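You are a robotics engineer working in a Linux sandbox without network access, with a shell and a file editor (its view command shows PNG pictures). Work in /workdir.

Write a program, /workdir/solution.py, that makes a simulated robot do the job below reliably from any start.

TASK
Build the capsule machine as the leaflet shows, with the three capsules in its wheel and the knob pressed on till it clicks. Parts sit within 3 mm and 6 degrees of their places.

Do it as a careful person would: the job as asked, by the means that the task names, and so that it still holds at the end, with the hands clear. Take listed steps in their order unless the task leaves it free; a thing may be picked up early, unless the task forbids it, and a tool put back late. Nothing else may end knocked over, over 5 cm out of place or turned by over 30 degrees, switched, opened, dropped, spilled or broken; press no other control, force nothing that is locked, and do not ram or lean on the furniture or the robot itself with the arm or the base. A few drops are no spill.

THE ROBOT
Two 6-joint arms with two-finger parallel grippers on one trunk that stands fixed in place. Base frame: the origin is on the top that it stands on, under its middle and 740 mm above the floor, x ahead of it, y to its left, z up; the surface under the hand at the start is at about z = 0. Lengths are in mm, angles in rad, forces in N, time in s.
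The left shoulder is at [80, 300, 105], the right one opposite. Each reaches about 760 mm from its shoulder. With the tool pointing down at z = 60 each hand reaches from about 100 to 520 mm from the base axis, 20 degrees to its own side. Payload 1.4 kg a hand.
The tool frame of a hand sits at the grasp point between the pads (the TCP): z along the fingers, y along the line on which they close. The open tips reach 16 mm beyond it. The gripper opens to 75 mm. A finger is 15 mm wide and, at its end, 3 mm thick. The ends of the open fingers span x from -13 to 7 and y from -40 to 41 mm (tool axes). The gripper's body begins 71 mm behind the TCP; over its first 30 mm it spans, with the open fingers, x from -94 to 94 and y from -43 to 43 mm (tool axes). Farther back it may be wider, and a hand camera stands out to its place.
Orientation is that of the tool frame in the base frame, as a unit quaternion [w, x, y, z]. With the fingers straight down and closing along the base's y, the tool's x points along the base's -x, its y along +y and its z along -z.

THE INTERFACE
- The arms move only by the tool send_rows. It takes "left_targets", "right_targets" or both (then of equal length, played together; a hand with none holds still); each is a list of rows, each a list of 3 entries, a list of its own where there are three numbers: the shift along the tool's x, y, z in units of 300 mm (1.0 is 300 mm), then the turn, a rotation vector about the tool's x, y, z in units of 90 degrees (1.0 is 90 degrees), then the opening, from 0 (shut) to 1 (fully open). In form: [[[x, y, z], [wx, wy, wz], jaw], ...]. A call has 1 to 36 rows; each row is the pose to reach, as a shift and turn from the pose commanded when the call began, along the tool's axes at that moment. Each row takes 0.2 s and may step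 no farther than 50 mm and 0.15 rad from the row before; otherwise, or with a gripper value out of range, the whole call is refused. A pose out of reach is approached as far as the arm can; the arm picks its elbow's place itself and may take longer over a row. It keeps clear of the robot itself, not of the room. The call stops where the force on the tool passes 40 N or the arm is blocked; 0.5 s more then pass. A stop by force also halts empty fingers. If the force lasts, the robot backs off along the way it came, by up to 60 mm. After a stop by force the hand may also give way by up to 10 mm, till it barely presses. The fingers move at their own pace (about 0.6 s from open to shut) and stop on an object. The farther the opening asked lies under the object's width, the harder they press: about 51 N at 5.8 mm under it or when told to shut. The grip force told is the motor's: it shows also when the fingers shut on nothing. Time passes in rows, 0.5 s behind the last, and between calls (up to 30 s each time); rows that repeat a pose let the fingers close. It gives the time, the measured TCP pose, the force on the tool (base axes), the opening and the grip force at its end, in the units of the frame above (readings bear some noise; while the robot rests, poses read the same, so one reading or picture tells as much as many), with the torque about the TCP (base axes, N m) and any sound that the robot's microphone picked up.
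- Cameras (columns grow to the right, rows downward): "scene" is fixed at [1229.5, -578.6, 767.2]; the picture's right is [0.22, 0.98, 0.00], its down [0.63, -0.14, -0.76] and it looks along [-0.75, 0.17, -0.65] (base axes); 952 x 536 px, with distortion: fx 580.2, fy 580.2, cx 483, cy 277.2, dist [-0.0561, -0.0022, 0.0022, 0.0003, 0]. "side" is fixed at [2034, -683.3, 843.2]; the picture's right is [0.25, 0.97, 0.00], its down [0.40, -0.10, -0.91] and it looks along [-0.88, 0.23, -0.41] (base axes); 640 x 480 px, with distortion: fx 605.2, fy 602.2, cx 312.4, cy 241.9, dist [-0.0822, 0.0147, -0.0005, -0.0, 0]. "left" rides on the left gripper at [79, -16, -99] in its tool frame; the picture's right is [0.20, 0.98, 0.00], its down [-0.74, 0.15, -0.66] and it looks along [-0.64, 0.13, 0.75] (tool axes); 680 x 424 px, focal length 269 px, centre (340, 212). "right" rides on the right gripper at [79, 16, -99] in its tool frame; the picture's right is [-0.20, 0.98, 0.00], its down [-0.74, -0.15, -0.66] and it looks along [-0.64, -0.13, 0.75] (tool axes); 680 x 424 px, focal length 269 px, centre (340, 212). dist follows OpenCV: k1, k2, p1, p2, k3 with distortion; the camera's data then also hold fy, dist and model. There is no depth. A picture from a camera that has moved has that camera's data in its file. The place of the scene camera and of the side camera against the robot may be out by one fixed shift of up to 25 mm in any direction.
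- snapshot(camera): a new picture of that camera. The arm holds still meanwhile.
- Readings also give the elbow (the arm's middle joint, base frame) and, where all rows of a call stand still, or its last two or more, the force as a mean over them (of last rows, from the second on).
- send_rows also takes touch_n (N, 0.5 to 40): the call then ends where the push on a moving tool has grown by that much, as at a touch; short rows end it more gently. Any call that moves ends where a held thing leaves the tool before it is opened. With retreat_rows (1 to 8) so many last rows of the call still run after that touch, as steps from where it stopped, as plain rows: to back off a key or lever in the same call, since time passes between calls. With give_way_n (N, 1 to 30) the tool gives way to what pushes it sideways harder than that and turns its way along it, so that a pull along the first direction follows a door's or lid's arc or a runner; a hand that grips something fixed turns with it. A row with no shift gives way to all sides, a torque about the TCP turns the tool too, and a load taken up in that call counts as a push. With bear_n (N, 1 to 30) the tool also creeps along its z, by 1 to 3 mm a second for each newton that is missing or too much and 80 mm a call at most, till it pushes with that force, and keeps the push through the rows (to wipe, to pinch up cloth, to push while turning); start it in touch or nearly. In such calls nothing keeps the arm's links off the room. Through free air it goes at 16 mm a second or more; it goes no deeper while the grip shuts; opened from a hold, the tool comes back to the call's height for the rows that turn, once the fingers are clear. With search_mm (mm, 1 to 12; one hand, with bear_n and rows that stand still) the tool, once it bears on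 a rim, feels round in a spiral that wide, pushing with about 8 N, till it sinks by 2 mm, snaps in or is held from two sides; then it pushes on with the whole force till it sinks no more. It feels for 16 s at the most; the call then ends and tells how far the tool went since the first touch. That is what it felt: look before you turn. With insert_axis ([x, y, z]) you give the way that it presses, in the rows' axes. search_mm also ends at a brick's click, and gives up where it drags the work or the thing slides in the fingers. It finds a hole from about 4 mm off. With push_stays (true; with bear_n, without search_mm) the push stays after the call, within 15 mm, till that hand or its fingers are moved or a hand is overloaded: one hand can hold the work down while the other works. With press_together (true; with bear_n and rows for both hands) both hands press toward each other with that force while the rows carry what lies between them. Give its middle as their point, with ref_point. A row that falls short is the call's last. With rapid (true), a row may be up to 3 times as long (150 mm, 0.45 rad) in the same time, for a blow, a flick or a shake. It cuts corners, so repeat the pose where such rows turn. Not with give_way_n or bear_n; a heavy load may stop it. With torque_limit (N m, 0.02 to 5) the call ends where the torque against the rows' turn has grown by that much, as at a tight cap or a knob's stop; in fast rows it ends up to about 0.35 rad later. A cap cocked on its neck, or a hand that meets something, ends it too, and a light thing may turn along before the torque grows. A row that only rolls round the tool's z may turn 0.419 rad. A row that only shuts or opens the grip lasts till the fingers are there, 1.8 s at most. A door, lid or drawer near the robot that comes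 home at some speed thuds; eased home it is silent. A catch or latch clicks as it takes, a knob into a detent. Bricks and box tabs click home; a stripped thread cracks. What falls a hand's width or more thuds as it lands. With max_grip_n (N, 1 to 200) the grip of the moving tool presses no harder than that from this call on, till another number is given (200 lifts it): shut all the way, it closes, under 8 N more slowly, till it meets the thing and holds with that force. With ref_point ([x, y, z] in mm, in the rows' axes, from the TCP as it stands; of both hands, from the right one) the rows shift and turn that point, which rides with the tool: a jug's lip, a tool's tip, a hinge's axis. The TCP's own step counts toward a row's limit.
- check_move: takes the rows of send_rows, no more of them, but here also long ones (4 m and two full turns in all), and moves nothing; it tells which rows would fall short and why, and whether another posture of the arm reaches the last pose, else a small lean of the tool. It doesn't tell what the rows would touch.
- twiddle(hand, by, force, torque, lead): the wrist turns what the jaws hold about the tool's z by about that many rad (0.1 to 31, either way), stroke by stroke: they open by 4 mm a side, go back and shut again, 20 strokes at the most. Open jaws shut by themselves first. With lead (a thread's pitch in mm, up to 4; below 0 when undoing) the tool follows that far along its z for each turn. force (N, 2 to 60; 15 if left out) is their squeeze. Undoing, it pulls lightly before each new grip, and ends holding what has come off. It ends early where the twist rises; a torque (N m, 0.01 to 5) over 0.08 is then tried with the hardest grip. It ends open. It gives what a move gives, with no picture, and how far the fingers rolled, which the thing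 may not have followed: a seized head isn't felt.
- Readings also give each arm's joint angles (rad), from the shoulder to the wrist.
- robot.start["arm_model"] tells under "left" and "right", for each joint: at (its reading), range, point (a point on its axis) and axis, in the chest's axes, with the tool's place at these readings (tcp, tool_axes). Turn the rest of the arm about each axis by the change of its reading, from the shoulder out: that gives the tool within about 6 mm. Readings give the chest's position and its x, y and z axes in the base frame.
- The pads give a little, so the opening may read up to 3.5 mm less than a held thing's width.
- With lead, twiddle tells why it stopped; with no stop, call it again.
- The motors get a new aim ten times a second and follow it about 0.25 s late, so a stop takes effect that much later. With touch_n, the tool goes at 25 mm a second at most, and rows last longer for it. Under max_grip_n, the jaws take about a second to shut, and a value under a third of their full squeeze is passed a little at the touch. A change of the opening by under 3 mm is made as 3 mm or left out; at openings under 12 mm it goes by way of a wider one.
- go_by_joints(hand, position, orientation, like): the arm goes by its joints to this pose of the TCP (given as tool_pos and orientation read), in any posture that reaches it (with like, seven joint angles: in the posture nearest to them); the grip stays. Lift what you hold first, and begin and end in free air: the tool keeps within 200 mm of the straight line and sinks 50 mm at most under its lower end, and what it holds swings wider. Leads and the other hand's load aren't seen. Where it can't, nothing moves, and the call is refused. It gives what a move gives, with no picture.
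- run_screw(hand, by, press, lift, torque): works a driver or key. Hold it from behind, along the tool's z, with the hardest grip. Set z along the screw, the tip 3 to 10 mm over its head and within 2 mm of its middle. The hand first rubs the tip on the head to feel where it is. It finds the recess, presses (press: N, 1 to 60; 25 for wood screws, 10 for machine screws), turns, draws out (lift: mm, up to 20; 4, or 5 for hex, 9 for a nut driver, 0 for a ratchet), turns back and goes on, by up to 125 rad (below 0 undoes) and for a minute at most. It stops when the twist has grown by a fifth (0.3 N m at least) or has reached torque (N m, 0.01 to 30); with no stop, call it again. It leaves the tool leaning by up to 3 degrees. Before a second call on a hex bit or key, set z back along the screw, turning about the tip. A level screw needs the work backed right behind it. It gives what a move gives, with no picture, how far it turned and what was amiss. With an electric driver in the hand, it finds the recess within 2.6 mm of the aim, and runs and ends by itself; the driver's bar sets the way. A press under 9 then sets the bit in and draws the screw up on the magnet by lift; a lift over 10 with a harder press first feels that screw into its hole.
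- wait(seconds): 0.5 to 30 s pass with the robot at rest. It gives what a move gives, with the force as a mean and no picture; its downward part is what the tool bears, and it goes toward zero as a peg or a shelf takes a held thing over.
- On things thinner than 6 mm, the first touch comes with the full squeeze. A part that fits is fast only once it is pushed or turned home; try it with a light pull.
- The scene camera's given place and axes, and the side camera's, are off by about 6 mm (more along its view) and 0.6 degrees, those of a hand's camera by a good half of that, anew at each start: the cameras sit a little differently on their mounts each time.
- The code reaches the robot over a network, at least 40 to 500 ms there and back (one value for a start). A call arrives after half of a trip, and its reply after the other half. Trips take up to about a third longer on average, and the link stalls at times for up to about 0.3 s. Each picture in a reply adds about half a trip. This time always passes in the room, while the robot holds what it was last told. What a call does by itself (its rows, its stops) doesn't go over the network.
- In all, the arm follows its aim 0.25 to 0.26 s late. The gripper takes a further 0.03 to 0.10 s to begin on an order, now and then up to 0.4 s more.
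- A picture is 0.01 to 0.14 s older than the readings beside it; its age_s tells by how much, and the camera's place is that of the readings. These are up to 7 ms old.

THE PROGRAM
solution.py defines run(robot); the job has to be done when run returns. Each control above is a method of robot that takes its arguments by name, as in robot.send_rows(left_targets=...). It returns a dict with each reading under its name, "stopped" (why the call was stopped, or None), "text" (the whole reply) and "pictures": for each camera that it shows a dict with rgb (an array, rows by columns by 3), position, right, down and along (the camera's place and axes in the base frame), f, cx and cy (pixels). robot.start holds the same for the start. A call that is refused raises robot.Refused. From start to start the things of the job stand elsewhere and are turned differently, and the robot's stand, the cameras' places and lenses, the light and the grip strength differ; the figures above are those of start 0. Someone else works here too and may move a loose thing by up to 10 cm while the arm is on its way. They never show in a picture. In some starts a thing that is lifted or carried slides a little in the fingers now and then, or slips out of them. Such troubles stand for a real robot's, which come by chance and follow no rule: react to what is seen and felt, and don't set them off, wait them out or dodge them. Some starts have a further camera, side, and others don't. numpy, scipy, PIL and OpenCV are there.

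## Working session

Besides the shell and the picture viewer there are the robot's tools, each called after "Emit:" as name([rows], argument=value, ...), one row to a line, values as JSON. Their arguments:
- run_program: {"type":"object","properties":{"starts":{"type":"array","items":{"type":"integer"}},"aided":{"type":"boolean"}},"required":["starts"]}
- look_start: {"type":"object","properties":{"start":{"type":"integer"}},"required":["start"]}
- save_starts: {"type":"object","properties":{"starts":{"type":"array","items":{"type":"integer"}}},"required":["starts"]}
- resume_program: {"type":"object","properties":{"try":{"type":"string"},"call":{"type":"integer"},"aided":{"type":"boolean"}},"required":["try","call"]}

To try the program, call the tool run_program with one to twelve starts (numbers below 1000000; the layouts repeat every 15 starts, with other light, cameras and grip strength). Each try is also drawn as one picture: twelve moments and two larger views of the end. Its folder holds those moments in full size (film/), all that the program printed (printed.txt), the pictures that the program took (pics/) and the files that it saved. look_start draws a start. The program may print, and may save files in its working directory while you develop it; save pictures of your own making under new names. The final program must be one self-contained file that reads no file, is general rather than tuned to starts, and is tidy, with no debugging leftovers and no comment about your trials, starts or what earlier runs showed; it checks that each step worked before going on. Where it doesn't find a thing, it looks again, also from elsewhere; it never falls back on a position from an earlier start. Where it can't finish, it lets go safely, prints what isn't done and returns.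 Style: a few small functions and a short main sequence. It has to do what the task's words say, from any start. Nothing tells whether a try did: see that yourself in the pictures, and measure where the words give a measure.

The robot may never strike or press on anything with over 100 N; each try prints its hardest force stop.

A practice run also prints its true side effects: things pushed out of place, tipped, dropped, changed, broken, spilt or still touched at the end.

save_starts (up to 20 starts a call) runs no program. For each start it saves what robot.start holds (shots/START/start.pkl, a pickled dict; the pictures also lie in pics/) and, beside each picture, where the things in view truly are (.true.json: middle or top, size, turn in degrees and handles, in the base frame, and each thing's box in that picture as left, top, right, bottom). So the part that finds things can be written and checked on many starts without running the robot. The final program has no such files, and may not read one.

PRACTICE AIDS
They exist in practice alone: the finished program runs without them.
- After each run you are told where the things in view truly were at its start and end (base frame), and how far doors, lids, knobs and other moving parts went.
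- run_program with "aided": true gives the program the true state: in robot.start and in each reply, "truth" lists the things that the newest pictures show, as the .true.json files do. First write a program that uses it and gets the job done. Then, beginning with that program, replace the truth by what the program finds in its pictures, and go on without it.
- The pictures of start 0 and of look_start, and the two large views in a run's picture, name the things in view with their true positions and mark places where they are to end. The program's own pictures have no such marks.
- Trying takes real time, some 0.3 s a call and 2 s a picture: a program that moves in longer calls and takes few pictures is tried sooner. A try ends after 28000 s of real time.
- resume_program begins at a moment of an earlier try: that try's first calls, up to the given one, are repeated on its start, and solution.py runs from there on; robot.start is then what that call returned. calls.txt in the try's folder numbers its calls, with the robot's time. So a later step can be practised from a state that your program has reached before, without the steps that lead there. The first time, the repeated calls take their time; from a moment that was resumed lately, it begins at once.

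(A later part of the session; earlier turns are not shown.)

```bash
cd /workdir; ls; wc -l dev/src/*.py dev/*.py; cat dev/src/a_math.py dev/src/b_shapes.py
```

```text
dev
pics
runs
shots
solution.py
start0
tmp
   78 dev/src/a_math.py
  163 dev/src/b_shapes.py
   93 dev/src/c_belief.py
  138 dev/src/d_arm.py
  232 dev/src/e_vision.py
  185 dev/src/f_scene.py
    9 dev/an1.py
   46 dev/an2.py
   13 dev/an3.py
   11 dev/an4.py
   19 dev/an5.py
   40 dev/ba0.py
   17 dev/ba1.py
   61 dev/ba2.py
    4 dev/crops.py
   30 dev/e1.py
   33 dev/e2.py
   31 dev/e3.py
   21 dev/e4.py
    4 dev/ed.py
   85 dev/geo.py
   46 dev/kin0.py
   43 dev/lib.py
   45 dev/meas.py
   49 dev/models.py
   14 dev/mont.py
   19 dev/rect.py
    4 dev/showlog.py
   13 dev/t1.py
   61 dev/view0.py
 1607 total
"""Builds the capsule machine of the leaflet.

Every part has a shape model that is fitted to the edges in the pictures. One Kalman filter joins
these fits and learns the errors of the arms and cameras. The right arm does the work and the left
one holds its camera beside it. Lengths are in mm, angles in rad, forces in N.
"""
import itertools

import cv2
import numpy as np
from numpy.linalg import inv, norm
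from scipy.spatial import ConvexHull
from scipy.spatial.transform import Rotation

cv2.setNumThreads(1)
RANDOM = np.random.default_rng(0)
X, Y, Z = np.eye(3)
DEG = np.pi / 180
QUARTERS = np.arange(4) * np.pi / 2
CORNERS = [(-1, -1), (1, -1), (1, 1), (-1, 1)]


class Trouble(Exception):
    """A step did not go as planned."""


# ---------------------------------------------------------------- rigid motions

def pose(shift=(0, 0, 0), turn=(0, 0, 0)):
    """4 x 4 poses from shifts and rotation vectors, one or many."""
    shift, turn = np.asarray(shift, float), np.asarray(turn, float)
    T = np.zeros(np.broadcast_shapes(shift.shape, turn.shape)[:-1] + (4, 4))
    T[..., :3, :3] = Rotation.from_rotvec(turn.reshape(-1, 3)).as_matrix().reshape(turn.shape + (3,))
    T[..., :3, 3] = shift
    T[..., 3, 3] = 1
    return T


def about(axis, angle, shift=(0, 0, 0)):
    return pose(shift, np.multiply.outer(angle, axis))


def up(height):
    return pose(np.multiply.outer(height, Z))


def twist(T):
    """Shift and rotation vector of poses, as rows of six."""
    turn = Rotation.from_matrix(T[..., :3, :3].reshape(-1, 3, 3)).as_rotvec()
    return np.concatenate([T[..., :3, 3], turn.reshape(T.shape[:-2] + (3,))], -1)


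def untwist(v):
    return pose(v[..., :3], v[..., 3:])


def adjoint(T):
    A = np.zeros((6, 6))
    A[:3, :3] = A[3:, 3:] = T[:3, :3]
    A[:3, 3:] = np.cross(T[:3, 3], T[:3, :3].T).T
    return A


def carry(T, points):
    return points @ np.swapaxes(T[..., :3, :3], -1, -2) + T[..., None, :3, 3]


def unit(v):
    return v / np.maximum(norm(v, axis=-1, keepdims=True), 1e-9)


def spread(shift, turn):
    """Standard deviations of a twist."""
    return np.r_[np.broadcast_to(shift, 3), np.broadcast_to(turn, 3) * DEG]


def mesh(*axes):
    return np.stack(np.meshgrid(*axes, indexing='ij'), -1).reshape(-1, len(axes)).astype(float)


# ---------------------------------------------------------------- shapes

def box(x0, x1, y0, y1, z0, z1):
    return mesh((x0, x1), (y0, y1), (z0, z1))


def lathe(profile, x=0, y=0, sides=24):
    angles = np.arange(sides) * 2 * np.pi / sides
    return np.array([[x + r * np.cos(a), y + r * np.sin(a), z] for r, z in profile for a in angles])


def square(profile, x=0, y=0):
    return np.array([[x + a * r, y + b * r, z] for r, z in profile for a, b in CORNERS], float)


def prism(x0, x1, outline):
    return np.array([[x, y, z] for x in (x0, x1) for y, z in outline], float)


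class Solid:
    """A convex piece of one colour, less its convex cuts."""

    def __init__(self, colour, corners, *cuts):
        self.colour, self.corners = colour, corners
        self.hulls = [ConvexHull(points) for points in (corners, *cuts)]
        self.planes = [h.equations[np.unique(h.equations.round(4) + 0.0, axis=0, return_index=True)[1]]
                       for h in self.hulls]
        self.middle, self.half = (corners.min(0) + corners.max(0)) / 2, np.ptp(corners, axis=0) / 2
        self.round = len(corners) > 30

    def edges(self):
        """Rows of point, direction, both face normals and length, along all edges."""
        for hull in self.hulls:
            normals = hull.equations[:, :3]
            for face, k in np.ndindex(len(normals), 3):
                other = hull.neighbors[face, k]
                if other > face and normals[face] @ normals[other] < 0.99995:
                    a, b = hull.points[np.delete(hull.simplices[face], k)]
                    n = max(1, int(norm(b - a) / 1.5))
                    rest = np.r_[unit(b - a), normals[face], normals[other], norm(b - a) / n]
                    yield np.c_[a + np.outer(np.arange(n) + 0.5, b - a) / n, np.tile(rest, (n, 1))]

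    def cast(self, origin, rays):
        """Distance along each ray to the surface, and the normal there."""
        spans, rows = [], np.arange(len(rays))
        for planes in self.planes:
            slope = rays @ planes[:, :3].T + 1e-9
            t = -(planes[:, :3] @ origin + planes[:, 3]) / slope
            enter, leave = np.where(slope < 0, t, -1e9), np.where(slope < 0, 1e9, t)
            i, j = enter.argmax(1), leave.argmin(1)
            spans.append((enter[rows, i], leave[rows, j], planes[i, :3], planes[j, :3]))
        near, far, normal, _ = spans[0]
        for enter, leave, _, inner in spans[1:]:
            cut = (enter <= near) & (near < leave)
            near[cut], normal[cut] = leave[cut], -inner[cut]
        return np.where((0 < near) & (near < far), near, np.inf), normal

    def distance(self, points):
        d = np.abs(points - self.middle.astype(np.float32))
        height = d[:, 2] - self.half[2]
        if self.round:
            side = np.hypot(d[:, 0], d[:, 1]) - self.half[0]
        else:
            x, y = d[:, 0] - self.half[0], d[:, 1] - self.half[1]
            side = np.where((x > 0) & (y > 0), np.hypot(x, y), np.maximum(x, y))
        return np.where((side > 0) & (height > 0), np.hypot(side, height), np.maximum(side, height))


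class Shape:
    def __init__(self, *solids, obstacle=None):
        self.solids = [Solid(*solid) for solid in solids]
        self.blocks = [Solid(None, corners) for corners in obstacle] if obstacle else self.solids
        self.rims = [np.vstack(list(solid.edges())) for solid in self.solids]
        self.edges = np.vstack(self.rims)
        self.bounds = Solid(None, box(*np.ravel([[min(s.corners[:, k].min() for s in self.solids),
                                                  max(s.corners[:, k].max() for s in self.solids)]
                                                 for k in range(3)])))
        self.colour = self.solids[0].colour
        self.height = self.bounds.corners[:, 2].max()
        self.radius = norm(self.bounds.half)


PEG, WALL_TOP, PEG_TOP, FLOOR_TOP, TRAY_TOP = 68, 69.5, 108, 7, 4
DECK_TOP = WALL_TOP + 6
POST_TOP = DECK_TOP + 84
SLOTS = (-75, -25, 25, 75)


def housing_shape():
    walls = [box(s * 79, s * 63.5, -79, 79, 0, WALL_TOP) for s in (-1, 1)]
    walls += [box(s * 79, s * 26.4, -79, -71.3, 0, WALL_TOP) for s in (-1, 1)]
    walls += [box(-79, 79, 71.1, 79, 0, WALL_TOP), box(-79, 79, -79, 79, 0, FLOOR_TOP)]
    pegs = [square([(4, WALL_TOP), (4, 102.4), (1.5, PEG_TOP)], a * PEG, b * PEG) for a, b in CORNERS]
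    tray = ('teal', box(-34, 34, -139, -79, 0, 10.3), box(-28, 28, -133, -81.3, TRAY_TOP, 10.31))
    return Shape(*[('teal', w) for w in walls], tray, *[(None, p) for p in pegs])


def plate_holes(outline, thickness):
    return [outline([(4.7, -1), (4.7, thickness + 0.01)], a * PEG, b * PEG) for a, b in CORNERS]


def post_shape():
    corner = np.array([[x, y, z] for gap, z in ((2.4, 0), (2.4, 81.3), (3.6, 84))
                       for x in (gap, 11) for y in (gap, 11)])
    pin = lathe([(3.5, 84), (3.5, 91.4), (1.9, 94)], sides=16)
    return Shape(*[('white', carry(about(Z, a), corner)) for a in QUARTERS],
                 (None, square([(6.3, 0), (6.3, 84)])), ('white', pin),
                 obstacle=[square([(11, 0), (11, 84)]), pin])


def wheel_shape():
    rim = (lathe([(55.3, 0), (55.3, 21)], sides=40), lathe([(52, -1), (52, 21.01)], sides=40))
    spokes = [carry(about(Z, a + np.pi / 4), box(-53, 53, -1.7, 1.7, 0, 21)) for a in QUARTERS[:2]]
    hub, shaft = lathe([(16, 0), (16, 25)]), lathe([(7.9, 25), (7.9, 115), (5.7, 118)])
    return Shape(('purple', *rim), *[('purple', s) for s in (*spokes, hub, shaft)],
                 obstacle=[rim[0], hub, shaft])


def ramp_shape():
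    sides = [prism(s * 22, s * 19.2, [(-34, 0), (-34, 25.4), (34, 39.5), (34, 0)]) for s in (-1, 1)]
    floor = [prism(-22, 22, [(y, 0), (y, z), (-13, 15.5), (-13, 0)]) for y, z in ((-34, 7.4), (34, 23.3))]
    return Shape(*[('orange', s) for s in sides + floor])


def cup_shape():
    walls = [box(s * 27, s * 24.2, -24, 24, 0, 28) for s in (-1, 1)]
    walls += [box(-27, 27, -24, -21.2, 0, 28), box(-27, 27, 21.2, 24, 0, 9), box(-27, 27, -24, 24, 0, 2.5)]
    return Shape(*[('yellow', w) for w in walls])


def ball(first, last):
    return lathe([(16 * np.sin(a), 14.5 - 16 * np.cos(a)) for a in np.linspace(first, last, 7)])


def finger_shape(side):
    levels = [(6.5, -5.2, 14.5, 3.1), (9.8, -24.4, -12.4, 4.9), (14.1, -52.1, -58.2, 19.7), (14, -94, -68, 19.7)]
    return Shape(*[('dark', np.array([[x, side * y, z] for x0, x1, z, t in levels[i:i + 2]
                                      for x in (x0, x1) for y in (0, t)])) for i in range(3)])


def leaflet_shape():
    face = prism(-210, 210, [(0, 0), (150, 261), (151, 260.5), (1, 0)])
    steps = [box(-214, 214, 152 * k, 165, 0, 264 * k + 22) for k in np.arange(12) / 12]
    return Shape(('white', face), obstacle=steps)


SHAPES = dict(
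    housing=housing_shape(), cup=cup_shape(), ramp=ramp_shape(), wheel=wheel_shape(), post=post_shape(),
    deck=Shape(('blue', box(-79, 79, -79, 79, 0, 6), box(-18.8, 18.8, -52.4, -15.5, -1, 6.01), *plate_holes(square, 6)),
               ('blue', lathe([(11.7, 6), (11.7, 25.5), (11, 28)]))),
    lid=Shape(('yellow', box(-79, 79, -79, 79, 0, 7), lathe([(8.9, -1), (8.9, 7.01)]), *plate_holes(lathe, 7)),
              ('yellow', lathe([(15.8, 7), (15.8, 17)]), lathe([(8.9, 6), (8.9, 17.01)]))),
    knob=Shape(('red', lathe([(19.2, 0), (19.2, 20)]))),
    capsule=Shape(('white', ball(np.pi / 2, 3)), (None, ball(0.43, np.pi / 2))),
    pane=Shape(('glass', box(-61, 61, -1.5, 1.5, 0, 83))),
    rack=Shape(('board', box(-75, 75, -92, 92, 0, 18), *[box(-62.5, 62.5, y - 2.5, y + 2.5, 10, 18.01) for y in SLOTS])),
    leaflet=leaflet_shape(),
    mast=Shape((None, lathe([(50, 0), (50, 40)])), (None, lathe([(45, 40), (28, 70), (24, 100)])),
               (None, lathe([(18, 100), (18, 900)]))),
    palm=Shape(('dark', box(-94, 14, -58, 58, -100, -67))))
FINGERS = [finger_shape(1), finger_shape(-1)]
```

```bash
cd /workdir; cat dev/src/c_belief.py dev/src/d_arm.py
```

```text
# ---------------------------------------------------------------- what is known, and how well

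class Belief:
    """The joint covariance of the errors of all frames."""

    def __init__(self):
        self.cov, self.frames = np.zeros((0, 0)), []

    def enrol(self, frame, size):
        n = len(self.cov)
        self.cov = np.pad(self.cov, (0, size))
        self.frames.append(frame)
        return slice(n, n + size)

    def doubt(self, a, b):
        """Covariance of the pose of b as seen from a, in the axes of b."""
        H = b.jacobian_from(a)
        return H @ self.cov @ H.T

    def observe(self, a, b, seen, information, pull):
        """Take in that b lies at `seen` from a; `pull` is the gradient that is left at that pose."""
        soften = inv(np.eye(6) + information @ np.diag(spread(0.25, 0.15) ** 2))
        information, pull, moved = soften @ information, soften @ pull, np.zeros(len(self.cov))
        for _ in range(2):
            H = b.jacobian_from(a)
            gain = self.cov @ H.T @ inv(np.eye(6) + information @ H @ self.cov @ H.T)
            step = gain @ (information @ (twist(inv(b.seen_from(a)) @ seen) + H @ moved) + pull) - moved
            for frame in self.frames:
                frame.correct(step[frame.slot])
            moved += step
        self.cov -= gain @ information @ (H @ self.cov)
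        self.cov = (self.cov + self.cov.T) / 2


class Frame:
    """An uncertain pose, relative to a parent frame or to the table."""

    def __init__(self, belief, parent=None, local=np.eye(4), sigma=np.zeros(6)):
        self.belief, self.slot = belief, belief.enrol(self, len(sigma))
        self.put(parent, local, sigma)

    def put(self, parent, local, sigma):
        self.parent, self.local = parent, local
        self.belief.cov[self.slot] = self.belief.cov[:, self.slot] = 0
        self.loosen(sigma)

    def loosen(self, sigma):
        self.belief.cov[self.slot, self.slot] += np.diag(sigma ** 2)

    def attach(self, parent):
        """Change the parent, keeping the pose and all that is known about it."""
        H, cov = self.jacobian_from(parent), self.belief.cov
        self.parent, self.local = parent, self.seen_from(parent)
        cov[self.slot] = H @ cov
        cov[:, self.slot] = cov @ H.T

    def correct(self, step):
        self.local = self.local @ untwist(step)

    @property
    def world(self):
        return self.parent.world @ self.local if self.parent else self.local

    def seen_from(self, other):
        return inv(other.world) @ self.world if other else self.world

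    def basis(self):
        return np.eye(6)

    def jacobian_from(self, other):
        J = np.zeros((6, len(self.belief.cov)))
        if self.parent:
            J = adjoint(inv(self.local)) @ self.parent.jacobian_from(None)
        J[:, self.slot] += self.basis()
        return J - adjoint(other.seen_from(self)) @ other.jacobian_from(None) if other else J


class Body(Frame):
    def __init__(self, belief, kind, shape=None):
        super().__init__(belief)
        self.kind, self.shape = kind, shape or SHAPES[kind]
        self.found = False

    @property
    def known(self):
        return self.found and getattr(self.parent, 'known', True)

    def rest(self, T, shift, turn):
        """Take the body to stand on the table near T."""
        self.put(None, T, spread([shift, shift, 0], [0, 0, turn]))
        self.found = True


# ---------------------------------------------------------------- the arms

LOW = np.array([-2.583, -1.536, 0.30, -1.536, -1.536, -2.059])
HIGH = np.array([2.583, 2.059, 3.054, 1.536, 1.536, 2.059])
JOINT_AXES = np.array([Z, Y, Y, Y, X, Z])
JOINT_SHIFTS = np.array([(0, 0, 0), (20, 0, 0), (0, 0, 264), (-60, 0, 245), (0, 0, 74), (0, 0, 0)])
TO_TCP = pose((44, 0, 166.2))
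MASSES = [(1.24, (0, 0, 132)), (0.85, (-30, 0, 122)), (0.46, (0, 0, 37)), (0.35, (0, 0, 10)), (0.6, (5, 0, 65))]
STIFFNESS = np.array([80, 80, 80, 10, 10, 10]) * 1000.0
JOINT_DOUBT = np.array([[1.7] * 6, [0, 0.15, 0.15, 1, 1, 1], [0.2, 0.15, 0.15, 0.3, 0.3, 0.4]]) * DEG
EYES = dict(right=(79.8, 14.8, -99), left=(78.5, -15.9, -98.5))


def chain(q):
    """Poses of the six links and of the TCP, from the foot of the arm."""
    links = [pose(JOINT_SHIFTS[j], q[..., j, None] * JOINT_AXES[j]) for j in range(6)] + [TO_TCP]
    return np.stack(list(itertools.accumulate(links, np.matmul)), -3)


def chain_angles(T):
    """Joint angles that bring the TCP to T; out of reach, the elbow comes out below its range."""
    wrist = T[..., :3, 3] - T[..., :3, :3] @ TO_TCP[:3, 3]
    heading = np.arctan2(wrist[..., 1], wrist[..., 0])
    M = about(Z, -heading) @ T
    pitch = (np.arctan2(M[..., 0, 2], M[..., 2, 2]) + 1) % (2 * np.pi) - 1
    out = np.hypot(wrist[..., 0], wrist[..., 1]) - 20 - 74 * np.sin(pitch)
    rise = wrist[..., 2] - 74 * np.cos(pitch)
    fore = np.hypot(60, 245)
    bend = np.arccos(np.clip((out ** 2 + rise ** 2 - 264 ** 2 - fore ** 2) / (2 * 264 * fore), -1, 1))
    shoulder = np.arctan2(out, rise) - np.arctan2(fore * np.sin(bend), 264 + fore * np.cos(bend))
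    elbow = bend + np.arctan2(60, 245)
    return np.stack([heading, shoulder, elbow, pitch - shoulder - elbow,
                     -np.arcsin(np.clip(M[..., 1, 2], -1, 1)), np.arctan2(M[..., 1, 0], M[..., 1, 1])], -1)


def joint_torques(links, point, force):
    """Torques (N mm) that a force at a point puts on the joints."""
    axes = np.einsum('...jik,jk->...ji', links[..., :6, :3, :3], JOINT_AXES)
    return (np.cross(point[..., None, :] - links[..., :6, :3, 3], force) * axes).sum(-1)


def weight_torques(q):
    """Torques (N m) of the arm's own weight."""
    links, total = chain(q), 0
    for j, (mass, middle) in enumerate(MASSES, 1):
        point = links[..., j, :3, :] @ np.r_[middle, 1]
        total = total + joint_torques(links, point, -9.81e-3 * mass * Z) * (np.arange(6) <= j)
    return total


def slack(q):
    """How far the joints are from the ends of their ranges."""
    return np.minimum(q - LOW, HIGH - q).min(-1)


def balls(a, b, radius, count):
    return np.c_[np.linspace(a, b, count), np.full(count, radius)]


LINK_BALLS = [
    balls((0, 0, -60), (10, 0, 0), 45, 2),
    np.vstack([balls((0, 0, 50), (0, 0, 210), 36, 5), balls((0, -15, 264), (0, 15, 264), 42, 2)]),
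    np.vstack([balls((-55, 0, 35), (-60, 0, 200), 34, 5), balls((-60, -12, 245), (-60, 12, 245), 38, 2)]),
    np.vstack([balls((-85, 0, 74), (-50, 0, 74), 35, 2), balls((-45, 0, 30), (-45, 0, 30), 36, 1)]),
    balls((0, 0, -5), (0, 0, 40), 37, 2)]
PALM_BALLS = np.vstack([np.c_[mesh(np.linspace(-82, 2, 5), (-32, -11, 11, 32), [-85]), np.full(20, 17)],
                        balls((-10, 0, -132), (60, 11, -108), 9, 6), balls((81, 15, -102), (81, 15, -102), 17, 1)])
FINGER_BALLS = np.vstack([balls((x0 - t, t, z), (x1 + t, t, z), t, n) for x0, x1, z, t, n in (
    (6.5, -6, 14, 1.6, 3), (7.5, -11, 6, 2, 3), (9, -17, -2, 2.5, 4), (10, -25, -12, 3, 4), (11, -32, -23, 4.5, 4),
    (12, -40, -35, 6.5, 4), (14, -52, -50, 9, 4), (15, -94, -70, 10, 6))])


class Arm(Frame):
    """The flange as the joints place it. Its state is the error of the joints' readings: a fixed part,
    a part that grows with the load, and a part that changes as the joints move."""

    def __init__(self, belief, hand):
        self.hand, self.side = hand, 1 if hand == 'right' else -1
        self.home = pose((60, -300 * self.side, 105))
        self.foot = Frame(belief, None, self.home, spread([7, 7, 3], 0.5))
        super().__init__(belief, self.foot, sigma=JOINT_DOUBT.ravel())
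        self.tool = Frame(belief, self, sigma=spread(3, 1))
        self.eye = Frame(belief, self.tool)
        self.fingers = [Body(belief, 'finger', shape) for shape in FINGERS]
        self.errors, self.q, self.held = np.zeros((3, 6)), np.zeros(6), None
        self.command, self.way, self.sag, self.jaw = None, np.zeros(6), np.zeros((2, 6)), 75

    def read(self, reply):
        angles, s = reply[self.hand + '_joint angles'], self.side
        q = np.array([s * angles[0], angles[1], angles[3], angles[4], s * (angles[5] - np.pi / 2), s * angles[6]])
        self.forget(np.exp(-np.abs(q - self.q) / 0.25 - norm(q - self.q) / 1.5))
        self.q, self.load = q, weight_torques(q)
        self.opening = reply[self.hand + '_opening']
        self.correct(np.zeros(18))
        for finger, side in zip(self.fingers, (1, -1)):
            finger.parent, finger.local = self.tool, pose(side * self.opening / 2 * Y)

    def forget(self, keep):
        rows, cov = slice(self.slot.stop - 6, self.slot.stop), self.belief.cov
        self.errors[2] *= keep
        cov[rows] *= np.reshape(keep, (-1, 1))
        cov[:, rows] *= keep
        cov[rows, rows] += np.diag((1 - keep ** 2) * JOINT_DOUBT[2] ** 2)

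    def error(self, load):
        return self.errors[0] + self.errors[1] * load + self.errors[2]

    def correct(self, step):
        self.errors += step.reshape(3, 6)
        self.link_poses = chain(self.q + self.error(self.load))
        self.local = self.link_poses[6]

    def basis(self):
        links = inv(self.local) @ self.link_poses[:6]
        axes = np.einsum('jik,jk->ji', links[:, :3, :3], JOINT_AXES)
        J = np.c_[np.cross(links[:, :3, 3], axes), axes].T
        return np.c_[J, J * self.load, J]

    def links(self, q):
        """Where the links and the tool truly are at these readings."""
        links = self.foot.local @ chain(q + self.error(weight_torques(q)))
        links[..., 6, :, :] = links[..., 6, :, :] @ self.tool.local
        return links

    def solve(self, T):
        """The readings at which the tool truly is at T."""
        q = chain_angles(inv(self.foot.local) @ T @ inv(self.tool.local))
        return np.where(q[..., 2:3] > 0.25, q - self.error(weight_torques(q - self.errors[0])), -9)

    def outline(self, q, opening=None):
        """Balls (centres, radii) that cover the arm at these readings; the hand's come last."""
        finger = FINGER_BALLS + [0, (self.jaw if opening is None else opening) / 2, 0, 0]
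        hand = np.vstack([PALM_BALLS * [1, self.side, 1, 1], finger, finger * [1, -1, 1, 1]])
        links, sets = self.links(q), LINK_BALLS + [hand]
        centres = [carry(links[..., j, :, :], part[:, :3]) for j, part in zip((0, 1, 2, 3, 4, 6), sets)]
        return np.concatenate(centres, -2), np.vstack(sets)[:, 3]
```

```bash
cd /workdir; cat dev/src/e_vision.py dev/src/f_scene.py
```

```text
# ---------------------------------------------------------------- pictures

WOOD = np.array([0.14, -0.27])
HUES = dict(teal=(180, 24, 0.22), blue=(122, 25, 0.15), purple=(72, 24, 0.2), yellow=(-84, 12, 0.55),
            orange=(-52, 13, 0.46), red=(-12, 22, 0.42))


def soft_step(value):
    return np.clip(value + 0.5, 0, 1)


def likeness(tone, colour):
    """How much tones (log red/green, log blue/green, brightness) look like a colour, from 0 to 1."""
    a, b, bright = np.moveaxis(tone, -1, 0)
    strength = np.hypot(a, b)
    if colour == 'white':
        return soft_step((0.19 - strength) / 0.08) * soft_step((bright - 0.65) / 0.25)
    if colour == 'snow':
        return soft_step((0.11 - strength) / 0.04) * soft_step((bright - 1.2) / 0.2)
    if colour == 'dark':
        return soft_step((0.62 - bright) / 0.15)
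    if colour == 'glass':
        return soft_step((0.08 - np.abs(a)) / 0.04) * soft_step((0.08 - np.abs(b + 0.18)) / 0.04)
    hue, width, least = HUES[colour]
    off = np.abs((np.arctan2(b, a) / DEG - hue + 180) % 360 - 180)
    return soft_step((width - off) / 8) * soft_step((strength - least) / (0.3 * least))


def sample(image, pixels):
    flat = pixels.reshape(-1, 2).astype(np.float32)
    padded = np.pad(flat, ((0, -len(flat) % 1000 or 1000), (0, 0))).reshape(-1, 1000, 2)
    values = cv2.remap(image, padded, None, cv2.INTER_LINEAR, borderMode=cv2.BORDER_REPLICATE)
    return values.reshape(-1, *image.shape[2:])[:len(flat)].reshape(pixels.shape[:-1] + image.shape[2:])


def camera_pose(picture):
    axes = np.array([picture['right'], picture['down'], picture['along']]).T
    return pose(picture['position'], Rotation.from_matrix(axes).as_rotvec())


class View:
    """A picture, the frame it was taken from, and the parts of the robot that stood in it."""

    def __init__(self, picture, frame, arms):
        self.frame, self.dist = frame, picture.get('dist')
        self.focal = np.array([picture['f'], picture.get('fy', picture['f'])])
        self.centre = np.array([picture['cx'], picture['cy']]) - 0.5
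        self.size = np.array(picture['rgb'].shape[1::-1])
        rgb = picture['rgb'].astype(np.float32)
        log = np.log(cv2.GaussianBlur(rgb, (0, 0), 0.8) + 8)
        self.tone = np.dstack([log[..., 0] - log[..., 1], log[..., 2] - log[..., 1], np.exp(log.mean(2)) - 8])
        wood = self.tone[::4, ::4].reshape(-1, 3)
        wood = wood[(np.abs(wood[:, :2] - WOOD) < [0.1, 0.11]).all(1)]
        level = np.median(wood, 0) if len(wood) > 500 else np.r_[WOOD, 135]
        self.tone -= np.r_[level[:2] - WOOD, 0].astype(np.float32)
        self.tone[..., 2] /= level[2]
        mix = np.array([[1 / 3, 1 / 3, 1 / 3], [1.2, -1.2, 0], [0, -1.2, 1.2]], np.float32)
        self.contrast = cv2.transform(cv2.GaussianBlur(rgb, (0, 0), 0.6), mix)
        self.grain = float(np.median(norm(self.contrast[::5, 1:] - self.contrast[::5, :-1], axis=2)))
        self.hands, self.balls = [], []
        for arm in arms:
            self.hands += [(f.shape, f.seen_from(frame)) for f in arm.fingers]
            self.hands.append((SHAPES['palm'], arm.tool.seen_from(frame)))
            centres, radii = arm.outline(arm.q)
            centres = carry(inv(frame.world), centres)
            own = norm(arm.eye.seen_from(frame)[:3, 3]) < 10
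            count = sum(map(len, LINK_BALLS)) + (0 if own else len(PALM_BALLS))
            self.balls.append(np.c_[centres, radii + 2][:count])
        self.balls = np.vstack(self.balls)

    def project(self, points):
        p = points[..., :2] / np.maximum(points[..., 2:], 1e-3)
        if self.dist is not None:
            k1, k2, p1, p2, k3 = self.dist
            r2 = np.minimum((p * p).sum(-1, keepdims=True), 1.5)
            p = p * (1 + r2 * (k1 + r2 * (k2 + r2 * k3)) + 2 * p @ [[p2], [p1]]) + r2 * [p2, p1]
        return p * self.focal + self.centre

    def shows(self, points):
        pixels = self.project(points)
        return (points[..., 2] > 20) & ((pixels > 3) & (pixels < self.size - 4)).all(-1)

    def cast(self, rays, scene):
        """Depth, normal and colour of the first opaque thing along each ray."""
        along = rays @ self.balls[:, :3].T
        inside = self.balls[:, 3] ** 2 - (self.balls[:, :3] ** 2).sum(1) + along ** 2
        depth = np.where((inside > 0) & (along > 0), along - np.sqrt(np.abs(inside)), np.inf).min(1)
        normal, colour = np.zeros_like(rays), np.full(len(rays), None)
        for shape, T in scene:
            origin, local = -T[:3, 3] @ T[:3, :3], rays @ T[:3, :3]
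            if shape.colour == 'glass' or not len(rays_near(origin, local, shape.bounds)):
                continue
            for solid in shape.solids:
                k = rays_near(origin, local, solid)
                if len(k):
                    t, n = solid.cast(origin, local[k])
                    first = t < depth[k]
                    depth[k[first]], normal[k[first]] = t[first], n[first] @ T[:3, :3].T
                    colour[k[first]] = solid.colour
        return depth, normal, colour

    def outline(self, targets, others, count=500):
        """Visible edge points of the targets, with their normals in the picture and the colours on both sides."""
        rows = []
        for shape, T in targets:
            e = shape.edges
            pitch = max(norm(T[:3, 3]), 100) / self.focal[0] * 2.5
            e = e[np.arange(len(e)) * 0.618034 % 1 < e[:, 12] / pitch]
            points, turned = carry(T, e[:, :3]), e[:, 3:12].reshape(-1, 3, 3) @ T[:3, :3].T
            facing = np.einsum('nij,nj->ni', turned, unit(points))
            crease = ((e[:, 6:9] * e[:, 9:12]).sum(1) < 0.87) & (shape.colour != 'glass')
            keep = self.shows(points) & (np.abs(facing[:, 0]) < 0.96) & (crease | (facing[:, 1] * facing[:, 2] < 0))
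            inward = np.sign(np.cross(turned[:, 0], points) @ carry(T, shape.bounds.middle[None])[0])
            rows.append(np.c_[points, turned[:, 0] * np.where(inward < 0, 1, -1)[:, None],
                              np.full(len(e), shape.colour == 'glass')][keep])
        rows = np.vstack(rows)
        rows = rows[np.arange(len(rows)) * 0.414214 % 1 < count / max(len(rows), 1)]
        points, glass = rows[:, :3], rows[:, 6] > 0
        normals = unit(self.project(points + 0.1 * rows[:, 3:6]) - self.project(points))[:, ::-1] * [1, -1]
        aside = np.c_[normals, np.zeros(len(points))] * 1.2 / self.focal[0] * points[:, 2:]
        hits = self.cast(unit(np.vstack([points, points - aside, points + aside])), targets + others)
        depth, normal, colour = (np.reshape(h, (3, len(points)) + h.shape[1:]) for h in hits)
        beyond = np.minimum(depth, 1e5) - norm(points, axis=1)
        touch = 8 * points[:, 2] / self.focal[0] + 1
        real = (colour[1] != colour[2]) | ((normal[1] * normal[2]).sum(1) < 0.85) | (np.ptp(beyond[1:], axis=0) > 2 * touch)
        keep = (beyond[0] > -0.4) & (beyond[1:].min(0) > -touch) & (glass | real & (beyond[1:].min(0) < touch))
        return points[keep], normals[keep], np.where(glass, [['glass'], [None]], colour[1:]).T[keep]

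    def edge_profiles(self, points, normals, colours, reach):
        """Along each normal, in half pixels: the strength and the exact place of the edges there."""
        t = np.arange(-2 * reach - 4, 2 * reach + 5, dtype=np.float32) / 2
        line = self.project(points)[:, None] + normals[:, None] * t[:, None]
        rows = [sample(self.contrast, line + k * normals[:, None, ::-1] * [1, -1]) for k in (-1.2, 0, 1.2)]
        across = norm(np.gradient(sum(rows) / 3, axis=1), axis=2) * 2
        sideways = norm(rows[2] - rows[0], axis=2) / 2.4
        strength = np.maximum(across - self.grain, 0) / (across + 4 + self.grain)
        strength *= across ** 2 / (across ** 2 + 2 * sideways ** 2 + 0.1)
        tone = sample(self.tone, line)
        for colour in set(colours.ravel()) - {None, 'board', 'glass'}:
            k = np.nonzero((colours == colour).any(1))[0]
            like = likeness(tone[k], colour)
            for side, shift in enumerate((3, -3)):
                beside = np.roll(like, shift, 1)
                strength[k] *= np.where((colours[k, side] == colour)[:, None], 0.1 + 0.9 * beside, 1 - 0.7 * beside)
        k = np.nonzero(colours[:, 0] == 'glass')[0]
        tinge = np.abs(tone[k, :, 0] + 0.1) + 0.4 * np.abs(tone[k, :, 1] + 0.08)
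        strength[k] = np.sqrt(strength[k]) * np.clip((np.roll(tinge, -3, 1) - np.roll(tinge, 3, 1)) / 0.06, 0.05, 1)
        before, after = np.roll(across, 1, 1), np.roll(across, -1, 1)
        strength *= (across >= before) & (across > after) & (np.abs(t) <= reach)
        place = t + np.clip(0.25 * (before - after) / np.minimum(before - 2 * across + after, -1e-6), -0.25, 0.25)
        return strength.astype(np.float32), place.astype(np.float32)


def rays_near(origin, rays, solid):
    to = solid.middle - origin
    return np.nonzero(to @ to - (rays @ to) ** 2 < solid.half @ solid.half + 0.1)[0]


class Match:
    """Fits a rigid group of shapes to the edges of a view, from a pose and its covariance."""
    STRAY = 0.1

    def __init__(self, view, group, others, T, doubt):
        self.view, self.group, self.others, self.start = view, group, others, T
        values, vectors = np.linalg.eigh(doubt * 1.5 + np.diag(spread(0.1, 0.05) ** 2))
        self.root = vectors * np.sqrt(np.abs(values))
        self.guess, self.quality, self.count, self.score = np.zeros(6), 0, 0, -np.inf
        for wide in (True, False):
            if not self.linearise(wide):
                return
            self.search() if wide else self.settle()

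    def linearise(self, wide):
        view = self.view
        self.pose = T = self.start @ untwist(self.root @ self.guess)
        points, normals, colours = view.outline([(s, T @ L) for s, L in self.group], self.others, 350 if wide else 700)
        self.count = len(points)
        if self.count < 12:
            return False
        pixels = view.project(points)
        slope = np.stack([((view.project(points + 0.01 * a) - pixels) * normals).sum(1) * 100 for a in T[:3, :3].T], 1)
        self.slopes = np.c_[slope, np.cross(carry(inv(T), points), slope)]
        self.J = self.slopes @ self.root
        self.blur = np.quantile(norm(self.J, axis=1), 0.8)
        self.reach = int(np.clip(2.5 * self.blur + 3, 4, 60)) if wide else 5
        self.strength, self.place = view.edge_profiles(points, normals, colours, self.reach)
        self.weight = min(1, 60 / self.count)
        return True

    def attraction(self, guesses, width):
        """For each guess and edge point: how well an edge agrees, and how far off it lies."""
        kernel = np.exp(-0.5 * (np.arange(-int(6 * width), int(6 * width) + 1) / 2 / width) ** 2)[None]
        shift = (guesses - self.guess) @ self.J.T
        cell = np.clip(np.rint(2 * shift).astype(int) + 2 * self.reach + 4, 0, 4 * self.reach + 8)
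        mass, moment = (cv2.filter2D(m, -1, kernel, borderType=cv2.BORDER_CONSTANT)[np.arange(self.count), cell]
                        for m in (self.strength, self.strength * self.place))
        mass = np.maximum(mass, 1e-4)
        return mass, moment / mass - shift

    def scores(self, guesses, width):
        mass = np.minimum(self.attraction(guesses, width)[0], 1)
        return self.weight * np.log1p(mass / self.STRAY).sum(1) - 0.5 * (guesses ** 2).sum(1)

    def improve(self, guesses, width):
        mass, off = self.attraction(guesses, width)
        weights = mass / (mass + 3 * self.STRAY) * self.weight / (0.6 * width) ** 2
        normal = (self.J.T * weights[:, None]) @ self.J + np.eye(6)
        return guesses + np.linalg.solve(normal, ((weights * off) @ self.J - guesses)[..., None])[..., 0]

    def search(self):
        width = np.clip(0.25 * self.blur, 1.2, 6)
        guesses = RANDOM.normal(size=(int(np.clip(150 * self.blur, 100, 1500)), 6))
        guesses[0] = 0
        guesses = guesses[np.argsort(-self.scores(guesses, width))[:int(np.clip(6 * self.blur, 6, 40))]]
        for w in np.geomspace(width, 1, 8):
            guesses = self.improve(guesses, w)
        self.guess = guesses[self.scores(guesses, 1).argmax()]

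    def settle(self):
        guess = self.guess[None]
        for width in (1.5, 1.2, 1, 0.8, 0.7, 0.7):
            guess = self.improve(guess, width)
        (mass,), (off,) = self.attraction(guess, 0.7)
        weights = mass / (mass + 3 * self.STRAY) * self.weight / 0.5 ** 2
        self.pose = self.start @ untwist(self.root @ guess[0])
        self.information = (self.slopes.T * weights) @ self.slopes
        self.pull = self.slopes.T @ (weights * off)
        self.quality = np.mean(mass / (mass + self.STRAY))
        self.surprise = norm(guess)
        self.score = self.quality - 0.004 * self.surprise ** 2


# ---------------------------------------------------------------- the things on the table

TABLE, TABLE_HALF = about(Z, -44.5 * DEG, (295, -334, 0)), np.array([660, 365])
COUNTS = dict(mast=1, housing=1, deck=1, wheel=1, lid=1, leaflet=1, ramp=1, knob=1, cup=1, capsule=3, rack=1, post=4, pane=4)
PERIOD = dict(lid=90, wheel=90, post=90, rack=180, pane=180, knob=0, capsule=0)
LOOK_ALIKES = dict(housing=QUARTERS, deck=QUARTERS, cup=QUARTERS, ramp=QUARTERS[::2], post=QUARTERS[:3] / 3)
GOOD = 0.5


def table_grid(step, margin=0):
    half = TABLE_HALF - margin
    spots = carry(TABLE, mesh(np.arange(-half[0], half[0], step), np.arange(-half[1], half[1], step), [0]))
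    return spots[(spots[:, 0] > -170) & (norm(spots - [60, -300, 0], axis=1) < 900)]


def probes(group, colour, inset):
    """Points of a group of shapes that show a colour."""
    pieces = [(solid, rim, T) for shape, T in group for solid, rim in zip(shape.solids, shape.rims)
              if solid.colour == colour]
    sizes = np.cumsum([np.sort(solid.half)[1:].prod() for solid, _, _ in pieces])
    inside = []
    for k in RANDOM.permutation(np.searchsorted(sizes, np.linspace(0, sizes[-1], 62)[1:-1])):
        solid, rim, T = pieces[k]
        point = rim[RANDOM.integers(len(rim)), :3]
        inside.append(carry(T, point + unit(solid.middle - point) * inset)[0])
    return np.array(inside)


class Scene:
    """All things, both arms and the latest views."""

    def __init__(self, start):
        self.belief = belief = Belief()
        self.arms = {hand: Arm(belief, hand) for hand in ('right', 'left')}
        self.bodies = [Body(belief, kind) for kind, count in COUNTS.items() for _ in range(count)]
        self.housing, self.rack = self.all('housing')[0], self.all('rack')[0]
        self.all('mast')[0].rest(pose(), 8, 0)
        for pane, y in zip(self.all('pane'), SLOTS):
            pane.put(self.rack, pose((0, y, 10)), spread([0.8, 0.4, 0.1], [1, 0.1, 0.3]))
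            pane.found = True
        self.cameras = dict(scene=Frame(belief, None, camera_pose(start['pictures']['scene']), spread(14, 0.6)))
        for hand, arm in self.arms.items():
            arm.read(start)
            mount = inv(tool_reading(start, hand)) @ camera_pose(start['pictures'][hand])
            arm.eye.put(arm.tool, mount, spread(3, 0.35))
            self.cameras[hand] = arm.eye
        self.views, self.spare = [], [Frame(belief) for _ in range(8)]

    def all(self, kind):
        return [b for b in self.bodies if b.kind == kind]

    def known(self):
        return [b for b in self.bodies if b.known]

    def group(self, body):
        return [body] + [b for b in self.bodies if b.found and b.parent is body]

    def new_view(self, camera, picture):
        frame = self.spare.pop() if self.spare else self.views.pop(0).frame
        frame.put(self.cameras[camera], np.eye(4), np.zeros(6))
        frame.attach(None)
        self.views.append(View(picture, frame, self.arms.values()))
        return self.views[-1]

    def match(self, view, body, T=None, doubt=None):
        group = self.group(body)
        others = view.hands + [(b.shape, b.seen_from(view.frame)) for b in self.known() if b not in group]
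        return Match(view, [(b.shape, b.seen_from(body)) for b in group], others,
                     body.seen_from(view.frame) if T is None else T,
                     self.belief.doubt(view.frame, body) if doubt is None else doubt)

    def fit(self, view, body):
        """Refine a thing's pose from a view; None if too little of it shows, else whether it is there."""
        match = self.match(view, body)
        if match.quality > GOOD:
            self.belief.observe(view.frame, body, match.pose, match.information, match.pull)
        return None if match.count < 20 else match.quality > GOOD

    def fit_fingers(self, view, arm):
        first, second = arm.fingers
        group = [(first.shape, np.eye(4)), (second.shape, second.seen_from(first))]
        palm = [(SHAPES['palm'], arm.tool.seen_from(view.frame))]
        match = Match(view, group, palm, first.seen_from(arm.eye), self.belief.doubt(arm.eye, first))
        if match.quality > 0.3:
            self.belief.observe(arm.eye, first, match.pose, match.information, match.pull)
        view.hands = [(shape, first.seen_from(arm.eye) @ T) for shape, T in group] + palm + [
            entry for entry in view.hands if norm(entry[1][:3, 3]) > 160]

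    def prominence(self, view, body):
        """About how many pixels across a thing shows."""
        corners = carry(body.seen_from(view.frame), body.shape.edges[::len(body.shape.edges) // 30, :3])
        return view.shows(corners).mean() ** 2 * body.shape.radius * view.focal[0] / norm(corners, axis=1).mean()

    def settle_view(self, view, skip=(), count=3):
        """Pin a view down by the largest things in it."""
        marks = [b for b in self.known() if b.parent is None and b.shape.colour in HUES and b not in skip]
        for body in sorted(marks, key=lambda b: -self.prominence(view, b))[:count + 2]:
            if count and self.prominence(view, body) > 8 and self.fit(view, body):
                count -= 1

    def evidence(self, view, colour):
        """+1 where a view shows the colour, -1 where it does not, 0 where something known is in the way."""
        image = (2 * likeness(view.tone, colour) - 1).astype(np.float32)
        things = [(b.shape, b.seen_from(view.frame)) for b in self.known() if b.kind not in ('pane', 'rack')]
        hulls = [carry(T, s.corners) for shape, T in things + view.hands for s in shape.solids]
        hulls += [ball[:3] + lathe([(ball[3], 0)], sides=12) for ball in view.balls]
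        mask = np.zeros(image.shape, np.uint8)
        for points in hulls:
            if points[:, 2].min() > 5:
                pixels = np.clip(np.rint(view.project(points)), -3000, 3000).astype(np.int32)
                cv2.fillConvexPoly(mask, cv2.convexHull(pixels), 1)
        image[cv2.dilate(mask, np.ones((3, 3), np.uint8)) > 0] = 0
        return cv2.GaussianBlur(image, (0, 0), 1)

    def candidates(self, body, views):
        """The likeliest poses of a thing anywhere on the table."""
        colour = 'glass' if body is self.rack else body.shape.colour
        width = body.shape.bounds.half[0]
        step = np.clip(width / 6, 5, 24)
        inside = probes([(b.shape, b.seen_from(body)) for b in self.group(body)], colour, min(step * 0.4, 6))
        around = lathe([(1.6 * width + 8, 4)], sides=12)
        images = [self.evidence(view, 'snow' if body.kind in ('capsule', 'leaflet') else colour) for view in views]

        def seen(points):
            for view, image in zip(views, images):
                local = carry(inv(view.frame.world), points)
                yield sample(image, view.project(local)) * view.shows(local)

        def rate(poses, count):
            rating = sum(e.mean(1) for e in seen(carry(poses, inside[:count])))
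            if width < 30:
                rating -= sum(2 * np.maximum((e > 0).mean(1) - 0.35, 0) for e in seen(carry(poses, around)))
            return rating

        spots = table_grid(step)
        spots = spots[np.max([e.max(1) for e in seen(spots[:, None] + inside[:4 if width < 30 else 16])], 0) > 0]
        yaws = np.arange(0, PERIOD.get(body.kind, 360) or 1, np.clip(1200 / width, 10, 90)) * DEG
        poses = about(Z, yaws, spots[:, None]).reshape(-1, 4, 4)
        if len(poses):
            ratings = np.concatenate([rate(part, 20) for part in np.array_split(poses, 1 + len(poses) // 3000)])
            poses = poses[np.argsort(-ratings)[:1500]]
            ratings = rate(poses, 60)
        for _ in range(4 if len(poses) else 0):
            best = poses[ratings.argmax()]
            ratings[norm(poses[:, :3, 3] - best[:3, 3], axis=1) < min(width + 8, 40)] = -9
            for scale in (0.7, 0.4, 0.2):
                near = best @ untwist(RANDOM.normal(size=(100, 6)) * spread([step, step, 0], [0, 0, 15]) * scale)
                best = near[rate(near, 60).argmax()]
            if rate(best[None], 60)[0] > 0:
                yield best

    def best_match(self, view, body, poses, sigma):
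        matches = [self.match(view, body, T, np.diag(sigma ** 2)) for T in inv(view.frame.world) @ poses]
        return max(matches, key=lambda m: m.score if m.count >= 20 else -9)

    def accept(self, view, body, match):
        """Take a thing to stand on the table where a match has found it."""
        T = view.frame.world @ match.pose
        body.rest(about(Z, np.arctan2(T[1, 0], T[0, 0]), T[:3, 3] * [1, 1, 0]), 40, 20 * bool(PERIOD.get(body.kind, 1)))
        self.belief.observe(view.frame, body, match.pose, match.information, match.pull)

    def find(self, body, views):
        """Search the whole table for a thing."""
        body.found = False
        reach = np.clip(body.shape.bounds.half[0] / 10, 4, 15)
        sigma = spread([reach, reach, 1.5], [0.4, 0.4, 8 * bool(PERIOD.get(body.kind, 1))])
        for T in self.candidates(body, views):
            body.put(None, T, sigma)
            ranked = sorted(views, key=lambda v: -self.prominence(v, body))[:3]
            for view in ranked:
                match = self.best_match(view, body, T @ about(Z, LOOK_ALIKES.get(body.kind, [0])), sigma)
                if match.score > GOOD:
                    self.accept(view, body, match)
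                    for other in ranked:
                        if other is not view:
                            self.fit(other, body)
                    return True
        return False


def tool_reading(reply, hand):
    return pose(reply[hand + '_tool_pos'],
                Rotation.from_quat(np.roll(reply[hand + '_orientation'], -1)).as_rotvec())
```

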